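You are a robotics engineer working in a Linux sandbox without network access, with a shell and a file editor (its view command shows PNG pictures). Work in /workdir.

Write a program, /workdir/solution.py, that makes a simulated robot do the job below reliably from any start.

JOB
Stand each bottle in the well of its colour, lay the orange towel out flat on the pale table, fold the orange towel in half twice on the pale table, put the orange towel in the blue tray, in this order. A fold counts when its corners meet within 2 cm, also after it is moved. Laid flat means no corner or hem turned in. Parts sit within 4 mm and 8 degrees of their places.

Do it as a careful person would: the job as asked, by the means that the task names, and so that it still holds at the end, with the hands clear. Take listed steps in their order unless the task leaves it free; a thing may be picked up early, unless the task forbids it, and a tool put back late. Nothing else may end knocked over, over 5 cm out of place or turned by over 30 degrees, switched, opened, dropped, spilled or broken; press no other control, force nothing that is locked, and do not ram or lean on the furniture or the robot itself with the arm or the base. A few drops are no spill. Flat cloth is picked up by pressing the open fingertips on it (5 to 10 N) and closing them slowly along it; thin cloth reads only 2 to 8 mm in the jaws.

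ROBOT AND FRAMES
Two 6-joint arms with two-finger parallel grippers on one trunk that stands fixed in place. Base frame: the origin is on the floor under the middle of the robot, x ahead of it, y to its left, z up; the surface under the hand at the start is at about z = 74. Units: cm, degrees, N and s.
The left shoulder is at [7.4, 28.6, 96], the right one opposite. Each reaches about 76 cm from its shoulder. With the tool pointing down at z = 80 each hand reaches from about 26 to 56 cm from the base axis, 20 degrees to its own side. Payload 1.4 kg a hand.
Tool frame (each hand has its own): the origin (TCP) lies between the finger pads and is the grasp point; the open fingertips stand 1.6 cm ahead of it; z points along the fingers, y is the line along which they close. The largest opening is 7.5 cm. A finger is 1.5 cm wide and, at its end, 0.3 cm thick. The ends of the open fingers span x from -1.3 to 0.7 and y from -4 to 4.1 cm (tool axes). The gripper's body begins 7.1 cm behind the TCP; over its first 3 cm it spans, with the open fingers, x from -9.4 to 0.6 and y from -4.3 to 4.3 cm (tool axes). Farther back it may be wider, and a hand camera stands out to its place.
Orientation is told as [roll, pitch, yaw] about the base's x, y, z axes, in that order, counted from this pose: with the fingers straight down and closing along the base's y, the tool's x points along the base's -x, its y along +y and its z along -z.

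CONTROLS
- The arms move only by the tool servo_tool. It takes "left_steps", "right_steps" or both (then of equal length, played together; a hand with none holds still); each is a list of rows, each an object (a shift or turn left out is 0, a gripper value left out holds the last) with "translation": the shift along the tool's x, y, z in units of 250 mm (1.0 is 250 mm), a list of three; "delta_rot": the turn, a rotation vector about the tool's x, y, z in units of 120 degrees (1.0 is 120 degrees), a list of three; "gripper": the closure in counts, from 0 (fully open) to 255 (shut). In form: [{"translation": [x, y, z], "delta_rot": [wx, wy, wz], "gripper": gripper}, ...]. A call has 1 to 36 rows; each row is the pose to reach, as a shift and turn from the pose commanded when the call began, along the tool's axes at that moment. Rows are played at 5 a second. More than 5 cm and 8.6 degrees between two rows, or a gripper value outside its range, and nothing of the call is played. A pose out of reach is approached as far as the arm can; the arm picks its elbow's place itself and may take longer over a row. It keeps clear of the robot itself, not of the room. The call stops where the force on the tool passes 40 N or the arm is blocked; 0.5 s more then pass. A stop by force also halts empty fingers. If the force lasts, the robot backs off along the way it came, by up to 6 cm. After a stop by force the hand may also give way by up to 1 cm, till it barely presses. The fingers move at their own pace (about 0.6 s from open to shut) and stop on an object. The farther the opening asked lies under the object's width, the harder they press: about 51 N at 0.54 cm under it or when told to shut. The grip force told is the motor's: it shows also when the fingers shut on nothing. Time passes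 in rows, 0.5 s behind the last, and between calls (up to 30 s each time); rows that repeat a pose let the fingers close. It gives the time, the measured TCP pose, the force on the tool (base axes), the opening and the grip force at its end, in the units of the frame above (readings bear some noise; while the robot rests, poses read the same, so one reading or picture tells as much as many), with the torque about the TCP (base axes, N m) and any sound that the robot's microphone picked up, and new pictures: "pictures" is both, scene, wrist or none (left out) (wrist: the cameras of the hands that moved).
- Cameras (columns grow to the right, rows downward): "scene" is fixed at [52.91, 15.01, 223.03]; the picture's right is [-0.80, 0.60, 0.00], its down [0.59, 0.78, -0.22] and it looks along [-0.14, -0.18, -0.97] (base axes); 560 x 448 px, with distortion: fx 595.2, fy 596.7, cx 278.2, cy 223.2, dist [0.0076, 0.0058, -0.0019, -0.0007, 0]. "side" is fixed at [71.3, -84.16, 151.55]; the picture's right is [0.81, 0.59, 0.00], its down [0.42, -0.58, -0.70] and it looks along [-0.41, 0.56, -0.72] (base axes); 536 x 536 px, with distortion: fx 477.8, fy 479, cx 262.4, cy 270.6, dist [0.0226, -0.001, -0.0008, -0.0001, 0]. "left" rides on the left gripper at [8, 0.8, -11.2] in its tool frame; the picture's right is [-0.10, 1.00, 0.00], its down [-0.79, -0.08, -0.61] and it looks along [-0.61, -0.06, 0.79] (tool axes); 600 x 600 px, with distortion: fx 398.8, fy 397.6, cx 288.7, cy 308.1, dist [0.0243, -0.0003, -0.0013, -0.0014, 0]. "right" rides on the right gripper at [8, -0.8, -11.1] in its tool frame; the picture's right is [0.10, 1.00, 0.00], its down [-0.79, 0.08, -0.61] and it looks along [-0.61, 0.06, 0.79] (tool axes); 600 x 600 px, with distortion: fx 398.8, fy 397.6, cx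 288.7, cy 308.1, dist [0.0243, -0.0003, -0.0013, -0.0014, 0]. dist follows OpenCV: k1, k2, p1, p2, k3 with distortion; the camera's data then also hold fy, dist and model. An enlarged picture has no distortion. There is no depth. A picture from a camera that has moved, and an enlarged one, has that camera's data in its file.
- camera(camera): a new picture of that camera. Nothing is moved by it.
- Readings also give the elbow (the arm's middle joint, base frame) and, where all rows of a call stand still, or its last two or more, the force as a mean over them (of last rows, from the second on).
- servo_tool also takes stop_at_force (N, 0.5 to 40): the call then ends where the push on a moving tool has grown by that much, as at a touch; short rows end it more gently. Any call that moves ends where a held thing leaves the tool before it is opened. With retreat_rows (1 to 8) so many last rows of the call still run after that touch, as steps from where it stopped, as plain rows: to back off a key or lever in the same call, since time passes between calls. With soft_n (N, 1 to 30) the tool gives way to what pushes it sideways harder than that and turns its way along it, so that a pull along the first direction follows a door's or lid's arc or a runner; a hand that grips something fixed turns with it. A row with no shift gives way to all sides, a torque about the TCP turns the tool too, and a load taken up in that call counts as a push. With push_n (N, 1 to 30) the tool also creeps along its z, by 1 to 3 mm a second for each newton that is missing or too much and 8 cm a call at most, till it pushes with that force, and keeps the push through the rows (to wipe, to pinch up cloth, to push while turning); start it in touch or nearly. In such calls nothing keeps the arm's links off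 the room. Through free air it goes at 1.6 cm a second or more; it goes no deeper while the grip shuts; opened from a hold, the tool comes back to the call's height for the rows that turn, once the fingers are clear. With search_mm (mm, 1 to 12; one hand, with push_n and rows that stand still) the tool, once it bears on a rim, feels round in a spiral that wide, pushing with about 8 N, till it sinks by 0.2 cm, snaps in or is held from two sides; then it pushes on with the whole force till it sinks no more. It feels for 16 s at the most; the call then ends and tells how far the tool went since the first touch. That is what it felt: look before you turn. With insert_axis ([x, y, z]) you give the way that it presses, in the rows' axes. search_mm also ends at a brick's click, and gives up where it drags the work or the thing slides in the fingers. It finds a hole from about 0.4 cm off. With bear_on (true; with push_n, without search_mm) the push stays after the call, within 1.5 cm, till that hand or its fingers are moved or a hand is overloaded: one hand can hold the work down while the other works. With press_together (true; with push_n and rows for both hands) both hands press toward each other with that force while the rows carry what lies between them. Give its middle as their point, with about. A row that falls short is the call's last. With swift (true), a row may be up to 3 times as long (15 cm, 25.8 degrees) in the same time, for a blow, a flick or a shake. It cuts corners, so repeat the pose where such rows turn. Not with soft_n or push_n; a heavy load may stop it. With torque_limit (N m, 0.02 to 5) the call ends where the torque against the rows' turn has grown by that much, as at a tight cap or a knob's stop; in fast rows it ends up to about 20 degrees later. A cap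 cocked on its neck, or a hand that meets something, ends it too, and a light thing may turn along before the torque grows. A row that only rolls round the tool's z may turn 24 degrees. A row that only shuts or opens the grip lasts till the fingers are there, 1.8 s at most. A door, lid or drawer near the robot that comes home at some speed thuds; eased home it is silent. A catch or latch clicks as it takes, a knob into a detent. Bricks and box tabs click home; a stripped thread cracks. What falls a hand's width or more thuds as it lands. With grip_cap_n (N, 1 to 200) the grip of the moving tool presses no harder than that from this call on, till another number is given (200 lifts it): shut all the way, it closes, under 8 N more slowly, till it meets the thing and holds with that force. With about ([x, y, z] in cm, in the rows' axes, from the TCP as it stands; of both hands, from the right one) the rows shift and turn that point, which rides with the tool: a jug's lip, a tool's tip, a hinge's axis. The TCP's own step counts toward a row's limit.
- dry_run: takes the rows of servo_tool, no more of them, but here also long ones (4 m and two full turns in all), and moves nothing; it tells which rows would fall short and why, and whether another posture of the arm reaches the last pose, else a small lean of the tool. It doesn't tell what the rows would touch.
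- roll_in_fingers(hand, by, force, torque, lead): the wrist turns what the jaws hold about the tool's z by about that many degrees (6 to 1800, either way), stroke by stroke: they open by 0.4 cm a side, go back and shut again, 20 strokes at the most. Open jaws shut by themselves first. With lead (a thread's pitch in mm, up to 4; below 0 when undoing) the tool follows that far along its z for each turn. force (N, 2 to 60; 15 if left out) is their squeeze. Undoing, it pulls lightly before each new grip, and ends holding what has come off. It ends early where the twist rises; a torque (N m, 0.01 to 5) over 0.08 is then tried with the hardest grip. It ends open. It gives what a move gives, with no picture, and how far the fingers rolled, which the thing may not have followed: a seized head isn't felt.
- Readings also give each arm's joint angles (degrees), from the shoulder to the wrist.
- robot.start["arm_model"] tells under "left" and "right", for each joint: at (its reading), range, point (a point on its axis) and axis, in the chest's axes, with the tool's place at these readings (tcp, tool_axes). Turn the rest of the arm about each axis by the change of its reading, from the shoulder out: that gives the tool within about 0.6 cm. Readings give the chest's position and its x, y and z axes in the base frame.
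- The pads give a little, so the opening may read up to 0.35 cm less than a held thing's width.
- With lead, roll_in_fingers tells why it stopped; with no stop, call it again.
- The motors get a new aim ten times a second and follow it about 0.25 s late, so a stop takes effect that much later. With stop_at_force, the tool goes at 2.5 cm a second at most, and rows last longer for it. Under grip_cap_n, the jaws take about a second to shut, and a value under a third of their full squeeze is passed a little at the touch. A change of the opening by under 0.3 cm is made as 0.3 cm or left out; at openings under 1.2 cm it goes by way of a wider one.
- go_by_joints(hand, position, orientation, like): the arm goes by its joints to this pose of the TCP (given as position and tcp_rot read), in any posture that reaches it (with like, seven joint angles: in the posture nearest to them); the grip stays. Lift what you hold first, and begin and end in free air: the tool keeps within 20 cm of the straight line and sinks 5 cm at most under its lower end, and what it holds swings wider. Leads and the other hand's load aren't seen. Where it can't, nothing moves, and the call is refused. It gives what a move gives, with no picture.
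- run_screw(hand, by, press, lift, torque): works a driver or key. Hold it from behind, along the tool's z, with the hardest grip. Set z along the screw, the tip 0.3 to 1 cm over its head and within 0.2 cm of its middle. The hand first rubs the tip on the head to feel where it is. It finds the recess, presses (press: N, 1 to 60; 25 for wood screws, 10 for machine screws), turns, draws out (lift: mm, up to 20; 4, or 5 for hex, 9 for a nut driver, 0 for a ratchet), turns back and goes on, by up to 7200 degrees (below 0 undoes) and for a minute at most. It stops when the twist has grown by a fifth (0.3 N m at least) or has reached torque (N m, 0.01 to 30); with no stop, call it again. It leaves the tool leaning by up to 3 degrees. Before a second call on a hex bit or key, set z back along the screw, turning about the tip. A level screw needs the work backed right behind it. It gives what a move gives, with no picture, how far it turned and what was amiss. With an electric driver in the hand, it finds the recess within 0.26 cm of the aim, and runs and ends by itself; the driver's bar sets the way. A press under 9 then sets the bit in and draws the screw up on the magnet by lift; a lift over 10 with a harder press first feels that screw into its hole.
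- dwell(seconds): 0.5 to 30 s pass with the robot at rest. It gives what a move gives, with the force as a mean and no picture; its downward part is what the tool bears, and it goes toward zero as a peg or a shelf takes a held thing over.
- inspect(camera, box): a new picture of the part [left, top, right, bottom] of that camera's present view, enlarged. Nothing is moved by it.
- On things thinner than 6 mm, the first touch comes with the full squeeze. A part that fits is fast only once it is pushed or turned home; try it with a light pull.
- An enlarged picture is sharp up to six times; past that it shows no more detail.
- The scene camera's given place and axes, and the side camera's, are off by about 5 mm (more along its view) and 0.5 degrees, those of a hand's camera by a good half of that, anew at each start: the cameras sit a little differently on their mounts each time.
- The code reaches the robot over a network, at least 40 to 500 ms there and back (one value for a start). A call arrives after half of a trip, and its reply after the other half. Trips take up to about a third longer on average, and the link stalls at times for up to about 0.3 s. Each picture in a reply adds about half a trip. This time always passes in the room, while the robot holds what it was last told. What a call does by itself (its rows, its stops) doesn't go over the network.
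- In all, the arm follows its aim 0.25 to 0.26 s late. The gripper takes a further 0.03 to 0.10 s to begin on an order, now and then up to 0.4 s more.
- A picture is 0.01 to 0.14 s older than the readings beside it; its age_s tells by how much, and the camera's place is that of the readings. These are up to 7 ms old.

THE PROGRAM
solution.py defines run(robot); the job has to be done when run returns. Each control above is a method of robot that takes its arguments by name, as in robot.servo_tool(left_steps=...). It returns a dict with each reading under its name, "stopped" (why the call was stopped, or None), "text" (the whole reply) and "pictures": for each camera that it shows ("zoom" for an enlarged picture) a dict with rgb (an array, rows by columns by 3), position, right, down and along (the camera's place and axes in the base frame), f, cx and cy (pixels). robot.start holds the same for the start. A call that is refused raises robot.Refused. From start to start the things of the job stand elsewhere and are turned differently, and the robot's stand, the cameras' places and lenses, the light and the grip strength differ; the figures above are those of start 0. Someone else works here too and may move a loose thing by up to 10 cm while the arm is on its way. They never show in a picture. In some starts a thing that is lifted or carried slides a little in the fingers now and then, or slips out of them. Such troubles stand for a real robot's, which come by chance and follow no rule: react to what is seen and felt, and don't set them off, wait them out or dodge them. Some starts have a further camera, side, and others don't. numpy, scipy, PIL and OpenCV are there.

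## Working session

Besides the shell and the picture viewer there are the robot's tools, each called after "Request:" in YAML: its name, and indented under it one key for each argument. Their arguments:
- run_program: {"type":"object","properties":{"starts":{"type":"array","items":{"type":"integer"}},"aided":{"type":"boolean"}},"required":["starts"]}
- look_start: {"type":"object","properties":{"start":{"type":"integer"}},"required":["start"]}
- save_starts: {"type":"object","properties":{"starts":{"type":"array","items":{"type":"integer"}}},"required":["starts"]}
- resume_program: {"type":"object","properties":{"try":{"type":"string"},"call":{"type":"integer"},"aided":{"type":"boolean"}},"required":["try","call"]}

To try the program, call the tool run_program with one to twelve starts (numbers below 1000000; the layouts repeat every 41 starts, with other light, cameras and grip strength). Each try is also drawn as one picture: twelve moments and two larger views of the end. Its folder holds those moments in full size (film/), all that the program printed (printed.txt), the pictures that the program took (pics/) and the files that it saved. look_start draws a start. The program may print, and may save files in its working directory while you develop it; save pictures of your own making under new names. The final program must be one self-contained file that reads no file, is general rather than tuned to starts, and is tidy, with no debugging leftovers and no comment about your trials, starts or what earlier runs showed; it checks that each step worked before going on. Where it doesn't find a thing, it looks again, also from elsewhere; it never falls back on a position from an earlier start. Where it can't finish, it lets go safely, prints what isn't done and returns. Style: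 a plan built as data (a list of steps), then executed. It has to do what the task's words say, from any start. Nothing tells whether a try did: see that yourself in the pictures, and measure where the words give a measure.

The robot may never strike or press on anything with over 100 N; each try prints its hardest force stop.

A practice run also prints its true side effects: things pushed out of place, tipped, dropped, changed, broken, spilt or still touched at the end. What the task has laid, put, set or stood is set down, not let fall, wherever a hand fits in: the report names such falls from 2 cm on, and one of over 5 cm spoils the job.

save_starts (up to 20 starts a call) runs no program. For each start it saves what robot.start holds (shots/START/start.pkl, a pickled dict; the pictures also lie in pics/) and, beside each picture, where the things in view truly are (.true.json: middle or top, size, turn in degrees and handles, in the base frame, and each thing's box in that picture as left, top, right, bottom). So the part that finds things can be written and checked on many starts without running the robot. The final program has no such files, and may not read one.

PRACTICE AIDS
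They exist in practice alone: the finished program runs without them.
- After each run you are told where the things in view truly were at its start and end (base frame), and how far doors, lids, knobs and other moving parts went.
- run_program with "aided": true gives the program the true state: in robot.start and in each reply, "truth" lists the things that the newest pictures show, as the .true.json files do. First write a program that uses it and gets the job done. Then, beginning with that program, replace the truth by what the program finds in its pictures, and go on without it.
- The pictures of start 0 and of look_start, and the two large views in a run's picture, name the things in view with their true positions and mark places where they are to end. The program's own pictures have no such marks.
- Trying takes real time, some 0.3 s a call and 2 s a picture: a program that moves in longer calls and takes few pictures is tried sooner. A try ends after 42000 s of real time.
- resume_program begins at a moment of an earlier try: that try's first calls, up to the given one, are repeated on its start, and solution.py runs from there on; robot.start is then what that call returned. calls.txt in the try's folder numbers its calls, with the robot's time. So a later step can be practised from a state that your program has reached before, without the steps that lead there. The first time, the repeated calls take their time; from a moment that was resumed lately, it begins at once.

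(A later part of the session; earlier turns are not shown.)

View /workdir/viz/a.jpg

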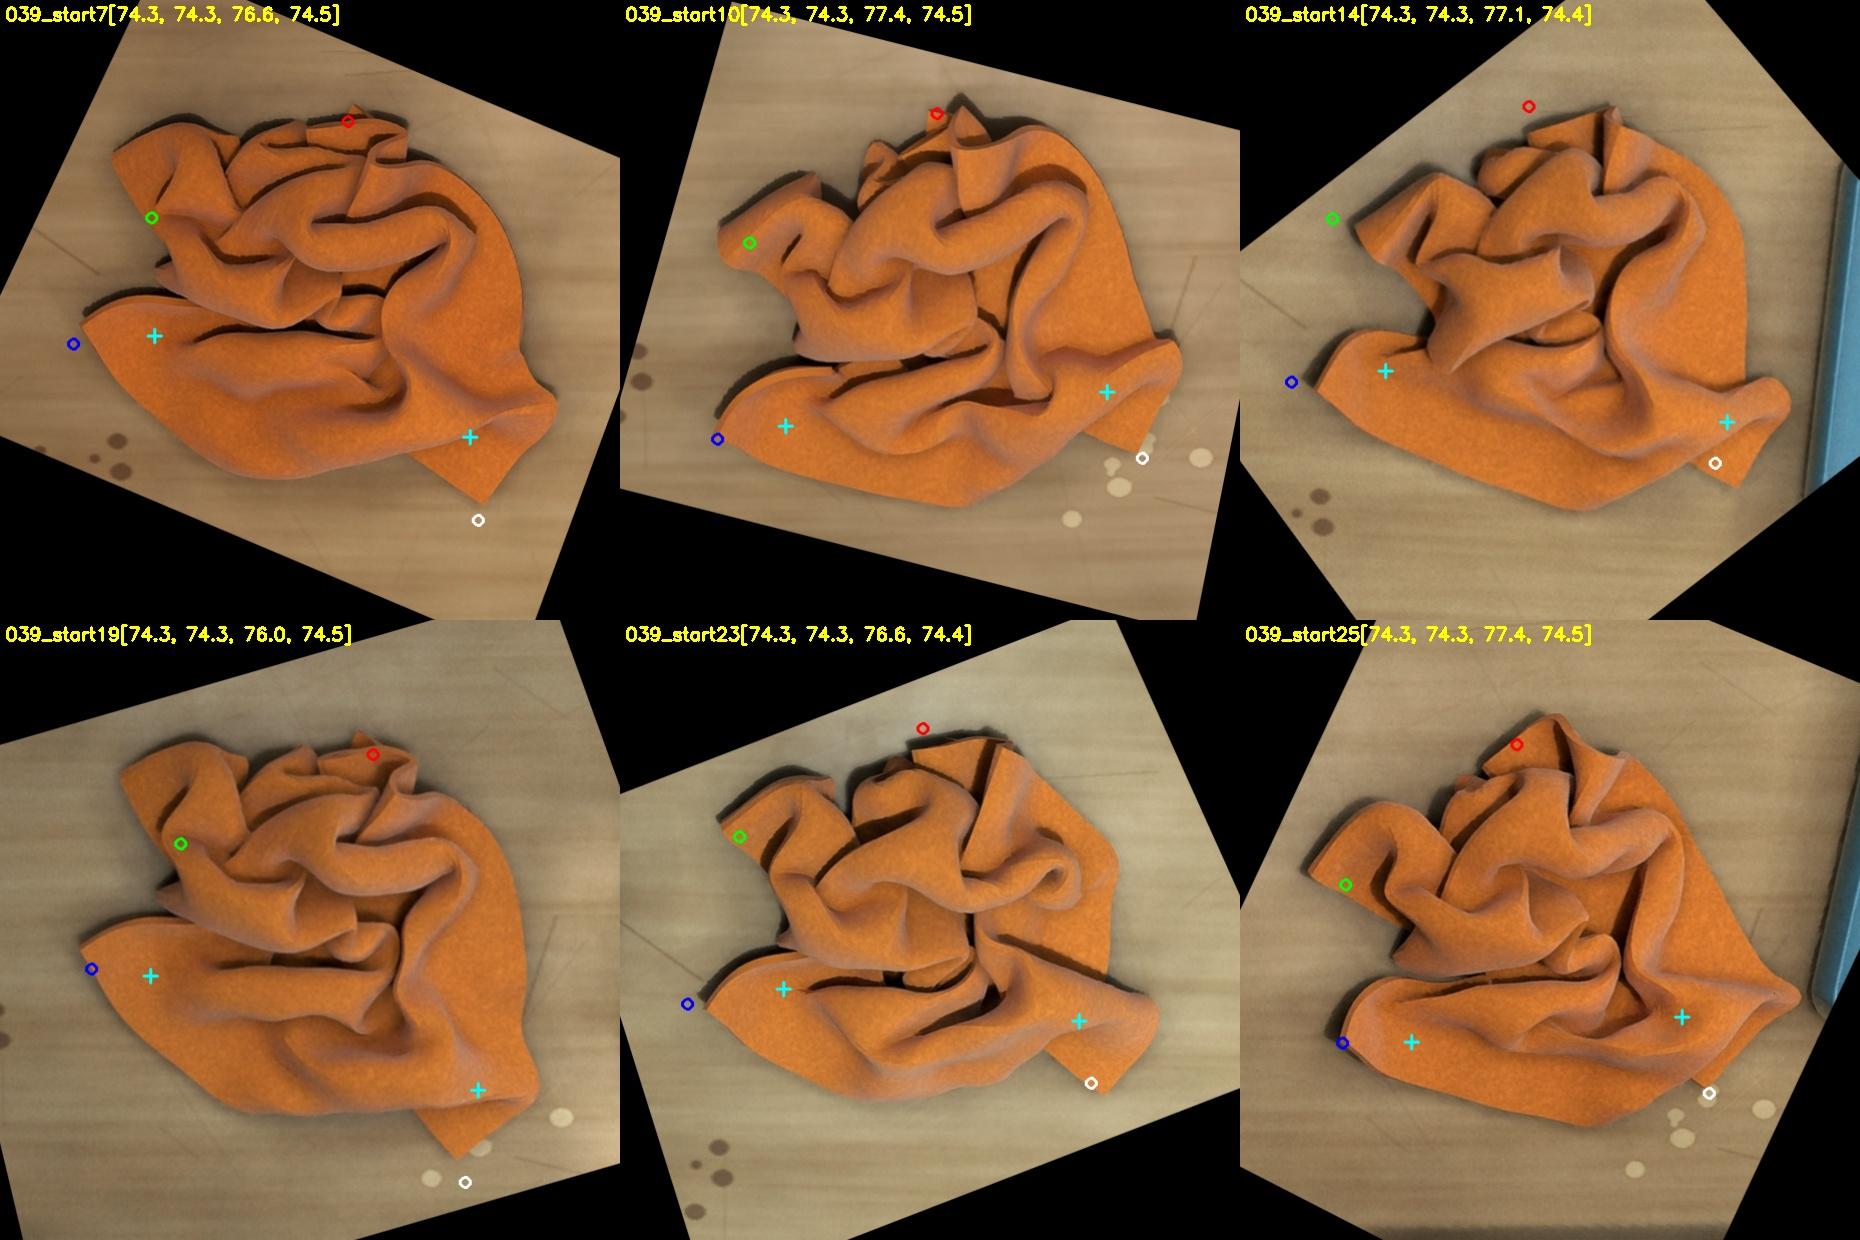

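```bash
cd /workdir && cat src/p2_reach.py; sed -n '1,264p' src/p1_base.py | grep -v '^$' | grep -E "^(def|class|[A-Z_]+.*=)|\"\"\"" 
```

```text
# ---------------------------------------------------------------- reaching past things

Box = namedtuple("Box", "pose half rounding")


def ball(centre, radius):
    return Box(Pose(centre, np.eye(3)), np.zeros(3), radius)


def box_distance(box, points):
    over = np.abs(local(box.pose, points)) - box.half
    return norm(np.maximum(over, 0)) + np.minimum(over.max(-1), 0) - box.rounding


# The plate that bears the arms, and the mast between them.
OWN_BODY = [Box(Pose(np.array([0.0, 0.0, 82.5]), np.eye(3)), np.array([16.7, 60.0, 3.7]), 0.0),
            Box(Pose(np.array([-6.0, 0.0, 125.0]), np.eye(3)), np.array([4.0, 3.0, 40.0]), 2.0)]
ARM_RADIUS = 4.6
# Distance from the fingertip, and the finger's breadth and thickness there.
FINGER_SHAPE = [(0.15, 1.5, 0.3), (1, 1.9, 0.45), (2, 2.4, 0.7), (3, 3.5, 1), (4, 4.8, 1.4),
                (5.5, 7, 2.2)]
# Balls (x, y, z, radius) for the gripper's body, its motor, the wrist and the camera.
HAND_BULK = ([(x, y, -7.4, 1.5) for x in (-0.8, -4.4, -8) for y in (-3.1, 0, 3.1)]
             + [(-4.4, 0, -11.5, 3.3), (*WRIST, 3.5), (4, 0, -11.5, 1.5), (8.9, 0, -12.3, 2.3)])
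# A few large balls for the room that the hands leave each other.
HAND_ROOM = [(0, 0, -1, 3.5), (-4.8, 0, -7.5, 8.3), (*WRIST, 4), (8.9, 0, -12.3, 4.2)]


def hand_balls(opening=None):
    """Balls that stand for a hand; without an opening, for shut fingers and only coarsely."""
    if opening is None:
        return [(0, 0, 0.6, 1), (-1, 0, -3, 2.2)] + HAND_BULK
    return [(0.7 - thick / 2 - share * (broad - thick), side * (opening + thick) / 2,
             FINGERTIP[2] - back, thick / 2) for back, broad, thick in FINGER_SHAPE
            for share in (0, 0.5, 1) for side in (-1, 1)] + HAND_BULK


def arm_balls(hand, poses, balls):
    """Centres and radii of a hand's balls in these poses, and of seven more for the forearm."""
    balls = np.array(balls, float)
    elbow, end, motor, _ = skeleton(hand, inverse(hand, poses))
    centres = poses.p[..., None, :] + balls[:, :3] @ np.swapaxes(poses.R, -1, -2)
    return (np.concatenate([centres, motor[..., None, :], np.linspace(end, elbow, 6, axis=-2)], -2),
            np.r_[balls[:, 3], [3.8] * 7])


def clearance(hand, poses, obstacles, opening=None, other=None):
    """For each pose, the least gap to the table, the obstacles, the robot and the other hand."""
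    centres, radii = arm_balls(hand, poses, hand_balls(opening))
    gaps = [box_distance(box, centres) - radii for box in OWN_BODY + obstacles]
    gaps.append((centres[..., 2] - TABLE_Z - radii)[..., -7 - len(HAND_BULK):])
    near = centres[..., :-7, :] - shoulder(hand)
    for link in (centres[..., -1:, :] - shoulder(hand), -10 * UP):
        share = np.clip((near * link).sum(-1) / (link * link).sum(-1), 0, 1)
        gaps.append(norm(near - share[..., None] * link) - ARM_RADIUS - radii[:-7])
    if other is not None:
        centres, radii = arm_balls(hand, poses, HAND_ROOM)
        others, sizes = arm_balls(opposite(hand), other, HAND_ROOM)
        gaps.append((norm(centres[..., None, :] - others) - sizes).min(-1) - radii)
    return np.min([gap.min(-1) for gap in gaps], axis=0)


def opposite(hand):
    return "right" if hand == "left" else "left"


def tightness(gap):
    return np.where(gap > 0.15, 5 * np.clip(1 - gap / 2.5, 0, 1) ** 2, np.inf)


def awkwardness(rig, hand, poses, obstacles, opening=None, other=None):
    """A cost for each pose that rises near obstacles and the joints' ends, to infinity."""
    slack = rig.arms[hand].slack(poses)
    cost = np.where(slack > 1.5, 4 * np.clip(1 - slack / 14, 0, 1) ** 2, np.inf)
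    fit = np.isfinite(cost)
    if fit.any():
        cost[fit] += tightness(clearance(hand, chosen(poses, fit), obstacles, opening, other))
    return cost


def swing(hand, a, b, count=3):
    """Waypoints from pose a to pose b, with all joints turning evenly."""
    return [forward(hand, q)
            for q in np.linspace(inverse(hand, a), inverse(hand, b), count + 1)[1:]]


def route(rig, hand, goal, obstacles):
    """Four waypoints that take a raised hand to a raised goal, clear of the obstacles."""
    arm = rig.arms[hand]
    straight = arm.between(arm.aim, goal, [0.25, 0.5, 0.75, 1])
    ends = inverse(hand, stacked([arm.aim, goal]))
    ways = [swing(hand, arm.aim, goal, 4), [chosen(straight, k) for k in range(4)]]
    for facing in (ends[:, 0].mean(), -20 * HANDS[hand]):
        ahead = forward(hand, [facing, 12, 96, 62, 0, ends[:, 5].mean()])
        ways.append(swing(hand, arm.aim, ahead, 2) + swing(hand, ahead, goal, 2))

    def risk(way):
        poses = stacked([pose for a, b in zip([arm.aim] + way, way) for pose in swing(hand, a, b)])
        room = np.minimum(clearance(hand, poses, obstacles, arm.opening),
                          3 + poses.p[:, 2] - min(arm.aim.p[2], goal.p[2]))
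        return round(np.sum(np.maximum(1.5 - room, 0) ** 3))

    return min(ways, key=risk)


def approach(rig, goals, obstacles, **options):
    """Take raised hands to raised goals: together, or else one after the other."""
    def ways(hands):
        return {hand: route(rig, hand, goals[hand], obstacles) for hand in hands}

    stopped = rig.move(ways(goals), **options)
    if stopped == OUT_OF_REACH and len(goals) > 1:
        for hand in (*goals, *goals):
            stopped = rig.move(ways([hand]), **options)
    if stopped or any(norm(rig.arms[hand].pose.p - goals[hand].p) > 2 for hand in goals):
        raise Trouble(stopped or "the arms are in each other's way")


def descend(rig, hand, goal, tolerance):
    """Ease a hand straight down to its goal."""
    above = rig.arms[hand].pose.p[2] - goal.p[2]
    if above > 2:
        rig.go(hand, *(shifted(goal, z * UP) for z in (0.6 * above, 1.2, 0)))
    rig.settle(hand, goal, tolerance)


def raise_hands(rig, obstacles, hands=tuple(HANDS)):
    """Draw low hands up to the height at which they pass over everything."""
    ways = {}
    for hand in hands:
        arm = rig.arms[hand]
        rise = TRAVEL_Z - placed(arm.aim, FINGERTIP)[2]
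        if rise > 1:
            shift = at_height(combinations((-6, -3, 0, 3, 6), (-6, -3, 0, 3, 6)).T, rise)
            turns = np.tile(arm.aim.R, (len(shift), 1, 1))
            cost = norm(shift[:, :2]) + sum(np.minimum(awkwardness(
                rig, hand, Pose(arm.aim.p + share * shift, turns), obstacles, arm.opening), 30)
                for share in (0.3, 0.6, 1))
            ways[hand] = [shifted(arm.aim, shift[cost.argmin()])]
    if ways and rig.move(ways):
        for hand, way in ways.items():
            rig.move({hand: way})


# Joint angles that hold an arm over the robot's own plate, or folded back behind it.
RESTING = {
    "left": [(-60, -3, 103, 70, 0, 0), (-85, -3, 103, 70, 0, 0), (-10, -55, 135, -60, 0, 0)],
    "right": [(-50, -3, 103, 70, 0, 0), (-90, -3, 103, 70, 0, 0), (-115, -3, 103, 70, 0, 0)],
}


def make_way(rig, hand, obstacles):
    """Rest a raised hand on its own side, unless it is there already."""
    if HANDS[hand] * rig.arms[hand].pose.p[1] < 25:
        rest = max(RESTING[hand], key=lambda q: -abs(q[0] - 40 * HANDS[hand]))
        approach(rig, {hand: forward(hand, rest)}, obstacles)


def hidden_by(hand, pose, eye, points):
    """Which points an arm in this pose hides from the eye."""
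    centres, radii = arm_balls(hand, pose, hand_balls())
    centres = np.vstack([centres, np.linspace(centres[-1], shoulder(hand), 6)]) - eye
    widths = np.arcsin(np.minimum((np.r_[radii, [ARM_RADIUS] * 6] + 1.5) / norm(centres), 1))
    return (unit(points - eye) @ unit(centres).T > np.cos(widths)).any(-1)


def behind_arms(rig, points):
    return np.any([hidden_by(hand, arm.pose, rig.scene.pose.p, points)
                   for hand, arm in rig.arms.items()], axis=0)


def clear_view(rig, points, obstacles, hands=tuple(HANDS)):
    """Rest those arms that hide any of these points from the scene camera; they must be raised."""
    ways = {}
    for hand in hands:
        now = inverse(hand, rig.arms[hand].aim)
        best = min([now] + RESTING[hand], key=lambda q: 1e-4 * np.abs(now - q).max()
                   + hidden_by(hand, forward(hand, q), rig.scene.pose.p, points).mean())
        if best is not now:
            ways[hand] = route(rig, hand, forward(hand, best), obstacles)
    if ways:
        rig.travel(ways)


"""Stand five bottles in their wells, then flatten, fold and put away a towel.
"""
TABLE_Z = 74.0
UP = np.array([0.0, 0.0, 1.0])
HANDS = {"left": 1, "right": -1}
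FINGERS_DOWN = np.diag([-1.0, 1.0, -1.0])
FULL_OPENING = 7.5
FINGERTIP = np.array([-0.1, 0.0, 1.6])
WRIST = np.array([-4.4, 0.0, -16.63])
UPPER_ARM, FOREARM, FOREARM_BEND, WRIST_LINK = 26.4, 25.224, 13.76, 7.4
JOINT_RANGE = np.array([[-140, 140], [-88, 118], [20, 175], [-88, 88], [-88, 88], [-118, 118]])
WRIST_OVER_ELBOW = 39.0
TRAVEL_Z = 88.0
Pose = namedtuple("Pose", "p R")
class Trouble(Exception):
    """An attempt did not go as planned."""
def turn(axes, degrees):
def turn_by(vector):
def turn_vector(matrix):
def norm(v):
def unit(v):
def heading(degrees):
def bearing(v):
def wrapped(degrees):
def at_height(p, z):
def attitude(yaw, lean=0.0, side=0.0):
    """Axes of a tool turned by yaw, whose fingers lean toward yaw and to the left of that."""
def yaw_of(R):
def combinations(*values):
def tip_pose(tip, R):
def frame(origin, facing):
def shifted(pose, by):
def placed(pose, points):
def chosen(poses, index):
def stacked(poses):
def local(pose, points):
def circle(radius, z=0.0, count=24):
def rectangle(length, width):
def shoulder(hand):
def skeleton(hand, q):
    """The elbow, the forearm's end, the wrist's motor and the tool's pose at joint angles q."""
def forward(hand, q):
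def inverse(hand, pose):
    """Joint angles for a pose; one that is too far away gives a straight elbow."""
def joint_slack(q):
    """Degrees left before the first joint comes to its end; below 0 is out of reach."""
def joint_errors(q, errors):
    """True minus read joint angles: six zero offsets, and the sag of four joints."""
USUAL_ERRORS = np.r_[np.zeros(6), 0, 0.45, 0.55, 0.13, np.zeros(6)]
ERROR_SPREAD = np.r_[1.2, 0.7, 0.9, 2, 2, 2, [0.25] * 4, [0.22] * 3, [0.25] * 3]
class Arm:
    """One arm: converts between true poses and those that its motors read and are told."""
        """The pose to tell the motors so that the tool truly comes to this one, or nearest."""
        """Poses on the way from a to b: straight where the joints allow it."""
```

```bash
cd /workdir && sed -n '375,513p' src/p1_base.py; awk -F'[][ ]' '$2==44' runs/039_start14/log.txt | cut -c1-400; grep -h "span" runs/038_*/log.txt runs/039_*/log.txt | tr '\n' ' '
```

```text
    def call(self, control, **arguments):
        try:
            reply = getattr(self.robot, control)(**arguments)
        except self.robot.Refused as refusal:
            raise Trouble(f"{control} was refused: {refusal}") from None
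        for arm in self.arms.values():
            if arm.hand + "_position" in reply:
                arm.take(reply)
        return reply

    def look(self, points):
        """An enlarged scene picture that takes in these points."""
        px = self.scene.pixel(points)
        size = np.array(self.scene.rgb.shape[1::-1])
        span = size * np.clip((np.ptp(px, axis=0) / size).max(), 1 / 6, 1)
        corner = np.clip((px.min(0) + px.max(0) - span) / 2, 0, size - span)
        if span[0] > 0.9 * size[0]:
            picture = self.call("camera", camera="scene")["pictures"]["scene"]
        else:
            box = [int(v) for v in (*corner, *(corner + span))]
            picture = self.call("inspect", camera="scene", box=box)["pictures"]["zoom"]
        view = View.of(picture)
        view.pose, view.balance = self.scene.pose, self.balance["scene"]
        dbg_view(self, view, "scene")  #dbg
        return view

    def look_around(self, centre, radius):
        return self.look(centre + circle(radius))

    def hand_view(self, hand):
        view = View.of(self.call("camera", camera=hand)["pictures"][hand])
        arm = self.arms[hand]
        view.pose, view.balance = arm.camera_pose(arm.read, arm.errors), self.balance[hand]
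        dbg_view(self, view, hand)  #dbg
        return view

    def commands(self, ways, speed):
        """For each hand, the poses to tell it row by row so that it passes its waypoints."""
        rows = {hand: [] for hand in ways}
        now = {hand: self.arms[hand].told for hand in ways}

        def told(hand, goal, count):
            arm = self.arms[hand]
            return arm.between(now[hand], arm.command(goal), np.linspace(0, 1, count + 1))

        def excess(leg):
            angles = norm(turn_vector(leg.R[:-1].transpose(0, 2, 1) @ leg.R[1:]))
            return max(norm(np.diff(leg.p, axis=0)).max() / min(speed / 5, 4.8), angles.max() / 8.3)

        for goals in zip(*ways.values()):
            count = 12
            for attempt in range(6):
                legs = [told(hand, goal, count) for hand, goal in zip(ways, goals)]
                worst = max(map(excess, legs))
                if attempt and worst <= 1:
                    break
                count = max(1, int(np.ceil(count * worst)))
            for hand, leg in zip(ways, legs):
                rows[hand] += [Pose(p, R) for p, R in zip(leg.p[1:], leg.R[1:])]
                now[hand] = rows[hand][-1]
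        return rows

    def steps(self, hand, poses, openings=None):
        origin = self.arms[hand].told
        steps = [{"translation": (local(origin, pose.p) / 25).tolist(),
                  "delta_rot": (turn_vector(origin.R.T @ pose.R) / 120).tolist()} for pose in poses]
        for step, opening in zip(steps, [] if openings is None else openings):
            step["gripper"] = int(round(255 * np.clip(1 - opening / FULL_OPENING, 0, 1)))
        return steps

    def move(self, ways, speed=23.0, opening=None, rest=0, loaded=False, **options):
        """Lead hands through their waypoints together; gives the reason if that was cut short.

        opening is one width for all rows, or a list of widths for the first rows.
        loaded tells that the hands press or pull, and so may rest away from their aim.
        """
        rows = self.commands(ways, speed)
        count = max(len(next(iter(rows.values()))), np.size(opening)) + rest
        rows = {hand: poses + poses[-1:] * (count - len(poses)) for hand, poses in rows.items()}
        if opening is not None:
            opening = np.pad(np.atleast_1d(opening), (0, count), "edge")
        for first in range(0, count, 36):
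            part = slice(first, first + 36)
            widths = None if opening is None else opening[part]
            steps = {hand + "_steps": self.steps(hand, rows[hand][part], widths) for hand in rows}
            reply = self.call("servo_tool", **steps, **options)
            stopped = OUT_OF_REACH if OUT_OF_REACH in reply["text"] else reply["stopped"]
            for hand in rows:
                arm, goal = self.arms[hand], rows[hand][part][-1]
                if norm(arm.read.p - goal.p) > 1.5 and not (stopped or loaded or options):
                    self.call("dwell", seconds=0.8)
                dbg_move(self, hand, goal, reply, options)  #dbg
                missed = (norm(arm.read.p - goal.p) > 0.45
                          or norm(turn_vector(goal.R.T @ arm.read.R)) > 1.5)
                unturned = norm(turn_vector(goal.R.T @ arm.told.R)) < 1
                if stopped or "push_n" in options or missed and not loaded:
                    arm.told = Pose(arm.read.p, goal.R if options and unturned else arm.read.R)
                else:
                    arm.told = goal
            if stopped:
                return stopped
        return None

    def travel(self, ways, **options):
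        """A move that has to run to its end."""
        stopped = self.move(ways, **options)
        if stopped:
            raise Trouble(stopped)

    def go(self, hand, *poses, **options):
        self.travel({hand: poses}, **options)

    def settle(self, hand, goal, tolerance):
        """Make up for what friction and sag leave between a hand and its goal, short of a touch."""
        arm = self.arms[hand]
        for _ in range(4):
            miss, twist = goal.p - arm.pose.p, turn_vector(goal.R @ arm.pose.R.T)
            there = norm(miss * [1, 1, 0.5]) < tolerance and norm(twist) < 12 * tolerance
            if there or miss[2] < -0.25 and arm.force[2] > 5:
                break
            self.go(hand, Pose(arm.aim.p + 0.8 * miss, turn_by(0.6 * twist) @ arm.aim.R))

    def set_jaws(self, hands, opening, **options):
        return self.move({hand: [self.arms[hand].aim] for hand in hands}, opening=opening,
                         **options)

    def allows(self, hand, poses):
        """Whether the robot's own check finds these poses in reach, one after the other."""
        arm = self.arms[hand]
        steps = self.steps(hand, [arm.command(pose) for pose in poses])
        try:
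            text = self.call("dry_run", **{hand + "_steps": steps})["text"]
        except Trouble:
            return False
        dbg("dry run", poses[-1].p, text)  #dbg
        return "fall short" not in text


[44 67s]    mv l tip [39.98 -6.55 76.5 ] err [ 0.09 -0.43 -1.86] 0.46 F [-0.1  0.8  0.3] w 0.26   ['right hand out of reach, approached as far as the arm can: row 2 (row 2: the arm would meet the other arm; short by 1.1 cm and 0.0 degrees)']
[44 67s]    mv r tip [ 37.23 -24.7   75.6 ] err [ 0.   0.1 -2.5] 0.62 F [-0.4  0.4 -0.7] w 0.29   ['right hand out of reach, approached as far as the arm can: row 2 (row 2: the arm would meet the other arm; short by 1.1 cm and 0.0 degrees)']
[44 67s] TROUBLE out of reach
[44 67s]   carry [('l', array([39.98, -6.55, 76.8 ]), array([-15.,   0.,   0.])), ('r', array([ 37.23, -24.7 ,  75.9 ]), array([15., -0.,  0.]))] 0.39
[44 67s]   carry [('l', array([39.98, -6.55, 77.5 ]), array([-15.,   0.,   0.])), ('r', array([ 37.23, -24.7 ,  76.6 ]), array([15., -0.,  0.]))] 0.28
[36 56s] span 25.4 [61 91s] span 19.59 [81 126s] span 21.43 [52 81s] span 19.53 [72 114s] span 18.2 [36 60s] span 25.14 [34 58s] span 25.92 [78 143s] span 26.38 [58 96s] span 22.46 [82 143s] span 36.01 [50 84s] span 20.2 [71 125s] span 16.04 [90 165s] span 14.96 [34 62s] span 23.27 [77 155s] span 25.14 [35 55s] span 19.54 [56 99s] span 18.67 [76 143s] span 36.29 [95 187s] span 35.96 [34 61s] span 24.33 [78 148s] span 23.9 
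```

```bash
cd /workdir && grep -c . runs/039_start10/calls.txt; sed -n '152,153p' runs/039_start10/calls.txt | cut -c1-600; cat > /tmp/a.py <<'E'
import sys,os;sys.path.insert(0,'/workdir/dev');os.chdir('/tmp')
from v import *
from sol import *
def rep(hand,pose,op):
    c,r=arm_balls(hand,pose,hand_balls(op))
    g=box_distance(OWN_BODY[0],c)-r
    k=g.argmin();print(hand,'tip',placed(pose,FINGERTIP),'q',inverse(hand,pose).round(),'plate gap',g[k].round(2),k,c[k],'all',clearance(hand,pose,[],op))
    c,r=arm_balls(hand,pose,HAND_ROOM);print('   room balls',(box_distance(OWN_BODY[0],c)-r).round(1))
v=[v for v in views('039_start10') if v.n==151][0]
p=v.tools['right'];rep('right',shifted(p,(77.67-80.5)*UP),6.0);rep('right',shifted(p,(75-80.5)*UP),6.0)
p=v.tools['left'];rep('left',shifted(p,(76.44-80.5)*UP),6.0)
v=[v for v in views('039_start7') if v.n==108][0]
p=v.tools['left'];rep('left',tip_pose(np.array([24.15,2,76.2]),p.R),5.5)
E
python3 /tmp/a.py; grep -h "robot's body" runs/0[23]*/log.txt | cut -c1-250 | awk '{print}' | head -20
```

```text
167
152 275.7 s servo_tool
153 276.8 s servo_tool
right tip [ 25.11 -21.64  77.67] q [ 17.  -0. 152.  26.  20. 107.] plate gap 1.42 44 [ 18.81 -20.24  88.22] all 1.4203996318243175
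   room balls [ 5.2 -1.7  8.4 10.4 13.  15.  17.7 21.1 24.9 28.6 32.4]
right tip [ 25.11 -21.64  75.  ] q [ 17.   7. 154.  17.  20. 107.] plate gap 0.61 44 [ 18.81 -20.24  85.55] all 0.6074359268082681
   room balls [ 5.3 -1.8  6.4 10.3 11.5 12.6 15.7 19.5 23.7 27.9 32.2]
left tip [23.83 -3.38 76.42] q [-53.  26. 127.   6. -31. -65.] plate gap 1.37 34 [19.17 -1.55 83.35] all 1.3683166865627974
   room balls [ 4.3 -1.3  7.8 10.4 12.2 12.3 15.1 18.4 22.  25.8 29.6]
left tip [24.15  2.   76.2 ] q [-57.  37. 104.  46. -13. -70.] plate gap 1.25 42 [19.39 -2.26 86.79] all 1.2496214369428964
   room balls [ 4.6 -1.3  8.6 11.9 11.1 14.8 16.5 18.7 21.3 24.2 27.2]
[63 82s]    mv l tip [18.05 46.16 83.91] err [0.12 0.38 9.31] 0.17 F [ 0.9 -0.6  1.6] w 3.89   ["left hand out of reach, approached as far as the arm can: row 2 (row 2: the arm would meet the robot's body; short by 0.5 cm and 0.0 degrees)"]
[69 92s]    mv l tip [18.08 45.85 84.37] err [0.21 0.02 9.86] 0.85 F [-0.4  0.8  1.8] w 3.89   ["left hand out of reach, approached as far as the arm can: row 2 (row 2: the arm would meet the robot's body; short by 0.9 cm and 0.0 degrees)"]
[75 101s]    mv l tip [18.03 45.88 85.03] err [ 0.17  0.05 10.45] 0.26 F [0.1 0.  1.6] w 3.89   ["left hand out of reach, approached as far as the arm can: row 2 (row 2: the arm would meet the robot's body; short by 1.8 cm and 0.0 degrees)"]
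[76 103s]    mv l tip [18.04 45.89 84.94] err [-3.24  7.39 -5.08] 177.33 F [ 0.3 -1.6  0. ] w 4.99   ["left hand out of reach, approached as far as the arm can: row 1 (row 1: the arm would meet the robot's body; short by 1.1 cm and 7.0 degrees)"]
[62 111s]    mv l tip [26.31  1.33 76.17] err [ 0.8  -0.53  0.16] 0.79 F [-0.8  1.2  0.2] w 5.48  stopped in row 5 (left hand): the arm was blocked (hand on the robot's body); the commanded pose is now the measured one ['stops so far: 1']
[62 111s]    mv r tip [ 26.04 -26.48  75.98] err [ 0.52  0.41 -0.02] 0.52 F [ 0.1 -0.1  1.1] w 5.47  stopped in row 5 (left hand): the arm was blocked (hand on the robot's body); the commanded pose is now the measured one ['stops so far: 1']
[152 276s]    mv l tip [23.92 -3.35 76.44] err [-0.2  -0.03  1.3 ] 0.22 F [-1.1  0.1  1.7] w 6.0   ["right hand out of reach, approached as far as the arm can: row 2 (row 2: the arm would meet the robot's body; short by 1.8 cm and 0.0 degrees)"]
[152 276s]    mv r tip [ 24.98 -21.65  77.67] err [0.05 0.13 2.71] 0.25 F [-0.2 -0.5  1.4] w 5.97   ["right hand out of reach, approached as far as the arm can: row 2 (row 2: the arm would meet the robot's body; short by 1.8 cm and 0.0 degrees)"]
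[162 294s]    mv l tip [23.8  -3.35 77.6 ] err [-0.15 -0.09  2.49] 0.2 F [-2.   2.2  1.5] w 6.0   ["right hand out of reach, approached as far as the arm can: row 1 (row 1: the arm would meet the robot's body; short by 0.5 cm and 0.0 degrees)"]
[162 294s]    mv r tip [ 24.72 -22.01  77.92] err [-0.02 -0.19  2.97] 0.26 F [-0.8  1.1  1.4] w 5.97   ["right hand out of reach, approached as far as the arm can: row 1 (row 1: the arm would meet the robot's body; short by 0.5 cm and 0.0 degrees)"]
[42 64s]    mv r tip [ 37.11 -24.83  74.59] err [-0.8  -0.39 -0.03] 0.82 F [-2.9 -0.2  6.8] w 1.57 {'push_n': 6, 'insert_axis': [0.0, 0.0, 1.0]}  ["right hand out of reach, approached as far as the arm can: row 14 (row 14: the arm would meet the robo
[66 121s]    mv l tip [24.1   1.95 76.09] err [ 1.43 -1.   -4.04] 0.46 F [ 1.6 -1.3 -1.3] w 5.54   ["left hand out of reach, approached as far as the arm can: row 1 (row 1: the arm would meet the robot's body; short by 0.6 cm and 0.0 degrees)"]
[66 121s]    mv r tip [ 23.05 -27.68  75.85] err [ 1.72  1.29 -3.75] 1.12 F [ 0.3  1.  -0.3] w 5.47   ["left hand out of reach, approached as far as the arm can: row 1 (row 1: the arm would meet the robot's body; short by 0.6 cm and 0.0 degrees)"]
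[110 210s]    mv l tip [24.15  2.   76.2 ] err [ 1.47 -0.92 -3.93] 0.59 F [ 1.7 -1.1 -0.3] w 5.5   ["left hand out of reach, approached as far as the arm can: row 1 (row 1: the arm would meet the robot's body; short by 0.6 cm and 0.0 degrees)"]
[110 210s]    mv r tip [ 23.06 -27.79  75.77] err [ 1.73  1.15 -3.83] 0.49 F [ 1.5  0.3 -0.7] w 5.51   ["left hand out of reach, approached as far as the arm can: row 1 (row 1: the arm would meet the robot's body; short by 0.6 cm and 0.0 degrees)"]
```

```bash
cd /workdir && grep -n "class Room" -A48 src/p4_see.py; cat dev/w1.py; cat src/tt.py dev/ed.py
```

```text
249:class Room:
250-    """Where the rigid things were last seen."""
251-
252-    def __init__(self):
253-        self.wall = self.board = self.tray = self.holder = self.held = self.towel = None
254-        self.tray_shift, self.misses, self.shaken = 0.0, 0, False
255-        self.bottles = {}
256-        self.cloth = np.zeros((0, 3))
257-
258-    def off_towel(self, points):
259-        return np.min(norm(points[:, None] - self.cloth), axis=1, initial=99)
260-
261-    def ground(self, point):
262-        on_board = np.all(abs(local(self.board, point))[..., :2] < BOARD_SIZE[:2] / 2 + 0.7, -1)
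263-        return np.where(on_board, BOARD_Z, TABLE_Z)
264-
265-    def over_well(self, colour, height, facing=0):
266-        pose, wells = self.holder
267-        return Pose(placed(pose, wells[colour] + height * UP), pose.R @ turn("z", facing))
268-
269-    def seated(self, colour):
270-        bottle = self.bottles.get(colour)
271-        return bool(bottle and norm(bottle.p - self.over_well(colour, -WELL_DEPTH).p) < 0.7)
272-
273-    def obstacles(self, but=()):
274-        boxes = {colour: Box(Pose(placed(bottle, 4 * UP), bottle.R), 2.8 * UP, BOTTLE_RADIUS)
275-                 for colour, bottle in self.bottles.items()}
276-        if self.wall:
277-            boxes["wall"] = slab(shifted(self.wall, [0, 5, -10]), np.array([200, 10, 200]))
278-        if self.holder:
279-            boxes["holder"] = slab(shifted(self.holder.pose, -HOLDER_SIZE[2] * UP), HOLDER_SIZE)
280-        if self.board:
281-            boxes["board"] = slab(self.board, BOARD_SIZE)
282-        if self.tray:
283-            boxes["tray"] = slab(self.tray, TRAY_SIZE, 0.5)
284-        return [box for name, box in boxes.items() if name not in but]
285-
286-
# offline: towel motions with ideal perception
import sys,time,os; sys.path.insert(0,'/workdir/dev');os.chdir('/tmp')
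from b1 import *
from v import views
def sheet(pose,l,w):
    r=placed(pose,rectangle(l,w));P=np.vstack([np.linspace(a,b,int(norm(a-b)*4),endpoint=False) for a,b in zip(r,np.roll(r,-1,0))]);return Outline(P,np.ones(len(P),bool))
v=[v for v in views('006_start7') if v.n==26][0];heap=find_towel(v,lambda P:P[:,0]<0)
S={}
sol.survey_towel=lambda rig,room,h=0:(raise_hands(rig,room.obstacles()),clear_view(rig,WORK_AREA.points(),room.obstacles()))
sol.confirm_towel=lambda *a:0;sol.survey_tray=lambda *a:0
sol.find_far_edge=lambda o,near,w:Pose(placed(near,[30,0,0]),near.R)
sol.find_crease=sol.find_towel=lambda *a:None
Rig.look=lambda s,p:None
sol.PICS=False
for s in map(int,sys.argv[1:]) if sys.argv[1:] else range(30):
    room=true_room(s);room.bottles={c:room.over_well(c,-WELL_DEPTH) for c in COLOURS};F=Fake(s);rig=Rig(F)
    room.tray=frame(room.tray.p,(bearing(room.tray.R[:,0])+90)%180-90);out=[];t0=time.time()
    def do(n,f):
        try: sol.survey_towel(rig,room);f()
        except Trouble as e: out.append((n,str(e)))
    by=0 if spare_room(room)>3.6 else next((by for by in (3, 4.5, 6, 7.5, 9) if spare_room(room, by) > 4.3), 10)
    if by: do('push',lambda:push_tray(rig,room,by));room.tray=shifted(room.tray,-by*room.tray.R[:,1])
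    gap,lane=plan_lane(room.obstacles())
    room.towel=heap._replace(points=heap.points-heap.points.mean(0)+at_height(common.truth(s)['orange towel']['centre'],74))
    do('shake',lambda:shake_out(rig,room,lane))
    do('draw',lambda:draw_out(rig,room,lane,placed(lane,[[9,14.9,0],[9,-14.9,0]])))
    room.towel=sheet(Pose(placed(lane,[20.6,0,0]),lane.R),44.8,29.8);do('fold1',lambda:fold_towel(rig,room,1))
    room.towel=sheet(Pose(placed(lane,[20,-1,0]),lane.R),22.2,29.8);do('turn',lambda:turn_towel(rig,room))
    R=lane.R@turn('z',5)
    room.towel=sheet(Pose(placed(lane,[16,-0.5,0]),R),29.8,22.2);do('fold2',lambda:fold_towel(rig,room,2))
    room.towel=sheet(Pose(placed(lane,[23,0,0]),R),14.8,22.2);F.hold=1;do('put',lambda:put_in_tray(rig,room))
    if by: do('back',lambda:push_tray(rig,room,-by))
    print(s,by,'gap %.1f'%gap,lane.p[:2],bearing(lane.R[:,0]).round(),out,'%.0fs sim %.0fs cpu'%(F.t,time.time()-t0),flush=True)
PICS=True
def run(robot):
    _take_truth(robot.start);rig=Rig(robot);room=Room();tries=Counter()
    calibrate(rig);save_cal(rig)
    survey_bench(rig,room);survey_towel(rig,room)
    print([(s.name,carry_out(rig,room,s,tries)) for s in towel_steps()],tries)
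import re
def sub(f,a,b):
    p='/workdir/src/'+f+'.py';s=open(p).read();assert s.count(a)==1,(f,a,s.count(a));open(p,'w').write(s.replace(a,b))
def fn(f,name,new):
    p='/workdir/src/'+f+'.py';s=open(p).read();m=re.search(r'^def %s\(.*?\n\n\n'%name,s,re.S|re.M);assert m,name
    open(p,'w').write(s[:m.start()]+(new.strip('\n')+'\n\n\n' if new else '')+s[m.end():])
```

```bash
cd /workdir && cat > /tmp/e.py <<'E'
import sys;sys.path.insert(0,'/workdir/dev')
from ed import *
sub('p7_cloth','''TILTS = TILTS[norm(TILTS) <= 106]
''','''TILTS = TILTS[norm(TILTS) <= 106]
PLATE_BERTH = OWN_BODY[0]._replace(rounding=1.5)
''')
sub('p7_cloth','''    poses, costs = {}, {}
    for hand, pinch in pinches.items():
        R = attitude''','''    poses, costs, obstacles = {}, {}, obstacles + [PLATE_BERTH]
    for hand, pinch in pinches.items():
        R = attitude''')
sub('p7_cloth','''    ways = {hand: [] for hand in stations[0][0]}
''','''    ways, obstacles = {hand: [] for hand in stations[0][0]}, obstacles + [PLATE_BERTH]
''')
fn('p7_cloth','station','''
def station(yaws, line, ahead, height, span, splay, freedom):
    """Hands over a line on the table; splay turns their jaws toward the corners' diagonals."""
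    return {hand: Pose(placed(line, [ahead, HANDS[hand] * span / 2, height]),
                       line.R @ attitude(yaw + HANDS[hand] * splay))
            for hand, yaw in yaws.items()}, freedom


def yaw_to_cloth(pinch, pose):
    return 90 * np.sign(wrapped(yaw_of(pose.R) - pinch.inward))
''')
sub('p8_towel','''    return yaws_to(line, poses), {hand: (pinned[hand] - corners[hand]) @ line.R for hand in HANDS}
''','''    return ({hand: yaw_to_cloth(pinches[hand], poses[hand]) for hand in HANDS},
            {hand: (pinned[hand] - corners[hand]) @ line.R for hand in HANDS})
''')
fn('p8_towel','yaws_to','')
fn('p8_towel','rough_pinches','''
def tip_pinches(outline, corner, depth):
    """Pinches at a tip of the towel, and beside it in case it lies against something."""
    for steps in (0, 10, -10, 20, -20):
        loop = np.roll(outline.points, -norm(outline.points - corner.point).argmin() - steps, 0)
        inward = unit(np.cross(UP, loop[10] - loop[-10]))
        yield Pinch(loop[0] + depth * inward + LAYER * UP, bearing(inward), 6.2, 8.0)


def plan_tip(rig, room, lane, hand, corners):
    """The first of these corners that a hand can take, with the pinch and the pose for it."""
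    later = Pose(placed(lane, [15, 12 * HANDS[hand], 10]), lane.R @ turn("z", -18 * HANDS[hand]))
    for corner in corners:
        for pinch in tip_pinches(room.towel, corner, 4.3 + 0.5 * (room.misses % 3)):
            then = {hand: joined(later, inverted(frame(pinch.anchor, pinch.inward)))}
            cost, poses = plan_pinches(rig, {hand: pinch}, room.obstacles(), 12, then)
            dbg("tip", hand, pinch.anchor, round(pinch.inward), corner.flaw, cost)  #dbg
            if np.isfinite(cost):
                return corner, pinch, poses[hand]
    raise Trouble(f"no tip of the towel is in reach of the {hand} hand")


def take_tip(rig, room, hand, pinch, pose):
    hover(rig, {hand: pose}, room.obstacles(), pinch.opening)
    room.misses += 1
    pinch_cloth(rig, {hand: pinch}, {hand: pose})
    room.misses = 0
    return {hand: yaw_to_cloth(pinch, pose)}


def take_tips(rig, room, lane):
    """Pinch up one tip of a crumpled towel, draw its neighbour out of the folds, and add that one.

    Gives the yaws to the cloth of those hands that got hold of it.
    """
    obstacles, pairs = room.obstacles(), corner_pairs(room.towel)
    corners = [pair[0] for pair in pairs] + find_corners(room.towel)
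    first, pinch, pose = plan_tip(rig, room, lane, "left", corners)
    yaws = take_tip(rig, room, "left", pinch, pose)
    second = next((right.point for left, right in pairs if left is first), None)
    if second is None:
        return yaws
    way = heading(bearing(first.point - second) - 33)
    spot = np.clip(second + 24 * way, [27, -99, 0], [58, 99, 99])
    carry(rig, [station(yaws, frame(at_height(spot, TABLE_Z), pinch.inward), 0, 17, 0, 0, 60)],
          obstacles, speed=12)
    near = second + 2 * way
    for _ in range(2):
        try:
            raise_hands(rig, obstacles, ["right"])
            clear_view(rig, near + circle(9), obstacles, ["right"])
            room.towel = find_towel(rig.look_around(near, 16), partial(behind_arms, rig))
            dbg_side(rig)  #dbg
            corners = sorted((c for c in find_corners(room.towel) if norm(c.point - near) < 9),
                             key=lambda c: np.sqrt(min(c.flaw, 25)) + norm(c.point - near) / 2)
            _, pinch, pose = plan_tip(rig, room, lane, "right", corners)
            return {**yaws, **take_tip(rig, room, "right", pinch, pose)}
        except Trouble as trouble:
            dbg("second tip:", trouble)  #dbg
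            check_hold(rig, yaws)
    raise_hands(rig, obstacles, ["right"])
    return yaws
''')
fn('p8_towel','shake_out','''
def shake_out(rig, room, lane, yaws):
    """Let the held towel hang free, and lay it away from the robot so that its free end lies open."""
    over, obstacles, span = partial(station, yaws, lane), room.obstacles(), 0
    if len(yaws) == 2:
        slack = min(hand_span(rig), 21)
        carry(rig, [over(12, 24, slack, -SPLAY, 60), over(12, 42, slack, 0, 60)], obstacles)
        carry(rig, [over(12, 42, 33, 0, 60)], obstacles, stop_at_force=7)
        span = hand_span(rig)
        dbg("span", span)  #dbg
    if span > TOWEL_WIDTH + 1:
        carry(rig, [over(12, 48, 22, 0, 60)], obstacles)
        rig.set_jaws(["right"], 5.0)
        del yaws["right"]
    if len(yaws) == 1:
        make_way(rig, "right", obstacles)
    span, top = (span, 45.5) if len(yaws) == 2 else (0, 52)
    carry(rig, [over(-1, top, span, 0, 60)], obstacles, speed=12, rest=4)
    dbg_side(rig)  #dbg
    # The free end has to touch down slowly and at a flat angle, or its hem gets tucked under.
    for speed, path in ((6, [(1, top - 1), (16, top - 8)]), (15, [(24, 28), (32, 17), (36, 5)])):
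        carry(rig, [over(*place, span, 0, 60) for place in path], obstacles, speed=speed)
    let_go(rig, dict.fromkeys(yaws, -lane.R[:, 0]), obstacles, stroke=0.5)
''')
fn('p8_towel','draw_out','''
def glance(rig, near, height):
    """The outline of what lies beyond the frame near, while the hands hold the towel."""
    view = rig.look(placed(near, rectangle(46, TOWEL_WIDTH + 10) + [29, 0, 0]))
    return find_towel(view, partial(behind_arms, rig), height)


def draw_out(rig, room, lane, line, yaws, holds):
    """Lift the held short edge, set the free end down far away, and draw the towel back."""
    over, obstacles, span = partial(station, yaws), room.obstacles(), taut_span(TOWEL_WIDTH, holds)
    reach = next(ahead for ahead in np.arange(52, 0, -0.5) if all(
        norm((placed(lane, [ahead, side * span / 2, 0]) - shoulder(hand))[:2]) < HIGH_REACH
        for hand, side in HANDS.items()))
    carry(rig, [over(line, 4, 9, span, -SPLAY, 30), over(line, 8, 28, span, -20, 45),
                over(lane, 26, 47, span, 0, 60), over(lane, reach, 45.5, span, 0, 60)],
          obstacles, speed=16, rest=4)
    dbg_side(rig)  #dbg
    carry(rig, [over(lane, reach - back, height, span, 0, 60)
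                for back, height in ((0, 43.3), (3, 41.3), (7, 38.5))], obstacles, speed=6)
    dbg_side(rig)  #dbg
    carry(rig, [over(lane, reach - 19, 27, span, -10, 45), over(lane, reach - 30, 16, span, -20, 30)],
          obstacles, speed=12)
    far = find_far_edge(glance(rig, lane, LAYER), lane, TOWEL_WIDTH)
    ahead, aside, _ = local(lane, far.p)
    end = shifted(lane, lane.R @ [np.clip(ahead - 42.8, 0.5, 7), np.clip(aside, -1.5, 1.5), 0])
    dbg("far edge", ahead, aside, bearing(far.R[:, 0]) - bearing(lane.R[:, 0]), reach)  #dbg
    carry(rig, [over(end, 6, 7, span, -SPLAY, 20), over(end, 0, 1.6, span, -SPLAY, 15)],
          obstacles + [PLATE_BERTH._replace(rounding=3.8)], speed=10)
    dbg_hold(rig)  #dbg
    let_go(rig, {hand: -lane.R @ heading(-side * SPLAY) for hand, side in HANDS.items()}, obstacles)
''')
fn('p8_towel','flatten_towel','''
def flatten_towel(rig, room):
    """Hanging free opens one end of the towel, so it is laid out one way and then the other."""
    lane = plan_lane(room.obstacles())[1]
    edge = next(([left.point, right.point] for left, right in corner_pairs(room.towel)
                 if is_short_edge(left, right)), None)
    shaken, room.shaken = room.shaken, False
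    if edge and shaken:
        draw_out(rig, room, lane, edge_between(*edge), *take_edge(rig, room, edge, 1, lane, -SPLAY))
    else:
        yaws = take_edge(rig, room, edge, 1, lane, -SPLAY)[0] if edge else take_tips(rig, room, lane)
        shake_out(rig, room, lane, yaws)
        room.shaken = True
    survey_towel(rig, room)
''')
sub('p8_towel','17 < apart < 40','9 < apart < 36')
sub('p8_towel','''    def glance(height):
        view = rig.look(placed(near, rectangle(44, width + 10) + [22, 0, 0]))
        return find_towel(view, partial(behind_arms, rig), height)

''','')
sub('p8_towel','glance(layers * LAYER)','glance(rig, near, layers * LAYER)')
sub('p8_towel','''    behind = find_crease(glance(2 * LAYER), far, width, TOWEL_LENGTH / 2 - 0.3) if layers == 1 else None
''','''    behind = None if layers > 1 else find_crease(glance(rig, near, 2 * LAYER), far, width, 22.1)
''')
sub('p8_towel','[15.5, 0, 0]','[18.5, 0, 0]')
sub('p7_cloth','''    widths, ways = np.arange(1.5, width + 0.1), {}
''','''    widths, ways, obstacles = np.arange(1.5, width + 0.1), {}, obstacles + [PLATE_BERTH]
''')
E
python3 /tmp/e.py && python3 dev/build.py tt && cat > dev/h6.py <<'E'
# pair choice on all saved outlines
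import sys,glob,os,re;sys.path.insert(0,'/workdir/dev');os.chdir('/tmp')
from v import *
import sol,common
from sol import *
I=[];N=[]
def one(v,t,name):
    o=find_towel(v,lambda p:p[:,0]<0);P=corner_pairs(o)
    c=o.points.mean(0);r=norm(o.points-c).max()+2;g=Grid.around(c,r,r/115)
    im=np.ascontiguousarray(v.from_above(v.rgb,g,74.6));px=lambda p:tuple(int(x) for x in g.pixel(np.array(p)))
    for k,q in enumerate(t['own_corners']): cv2.circle(im,px(q),3,[(255,0,0),(0,255,0),(0,0,255),(255,255,255)][k],-1)
    for k in find_corners(o): cv2.circle(im,px(k.point),2,(0,0,0),-1)
    if P: cv2.line(im,px(P[0][0].point),px(P[0][1].point),(0,255,255),1)
    I.append(im[::-1,::-1]);N.append(name)
if sys.argv[1]=='shots':
    for s in range(30):
        st=common.load(s);rig=Rig(type('R',(),dict(start=st,Refused=Exception)));v=rig.scene;v.balance=np.ones(3)
        try: v.balance=white_balance(v)
        except Exception as e: pass
        try: one(v,common.truth(s)['orange towel'],s)
        except Exception as e: print(s,e)
else:
  for d in sorted(sum([glob.glob('/workdir/runs/'+a+'_*') for a in sys.argv[1:]],[])):
    run=os.path.basename(d);ns={int(m[1]) for m in re.finditer(r'\[(\d+) \d+s\] TOWEL',open(d+'/log.txt').read())}
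    for v in views(run):
        if v.n in ns:
            o=find_towel(v,lambda p:p[:,0]<0)
            if not any(is_short_edge(*p) for p in corner_pairs(o)) and fit_sheet(o).ragged>1: one(v,v.truth['orange towel'],run[9:]+':%d'%v.n)
montage(I,8,'/workdir/viz/a.jpg',N,230)
E
python3 dev/h6.py 038 039
```

```text
2266 lines
```

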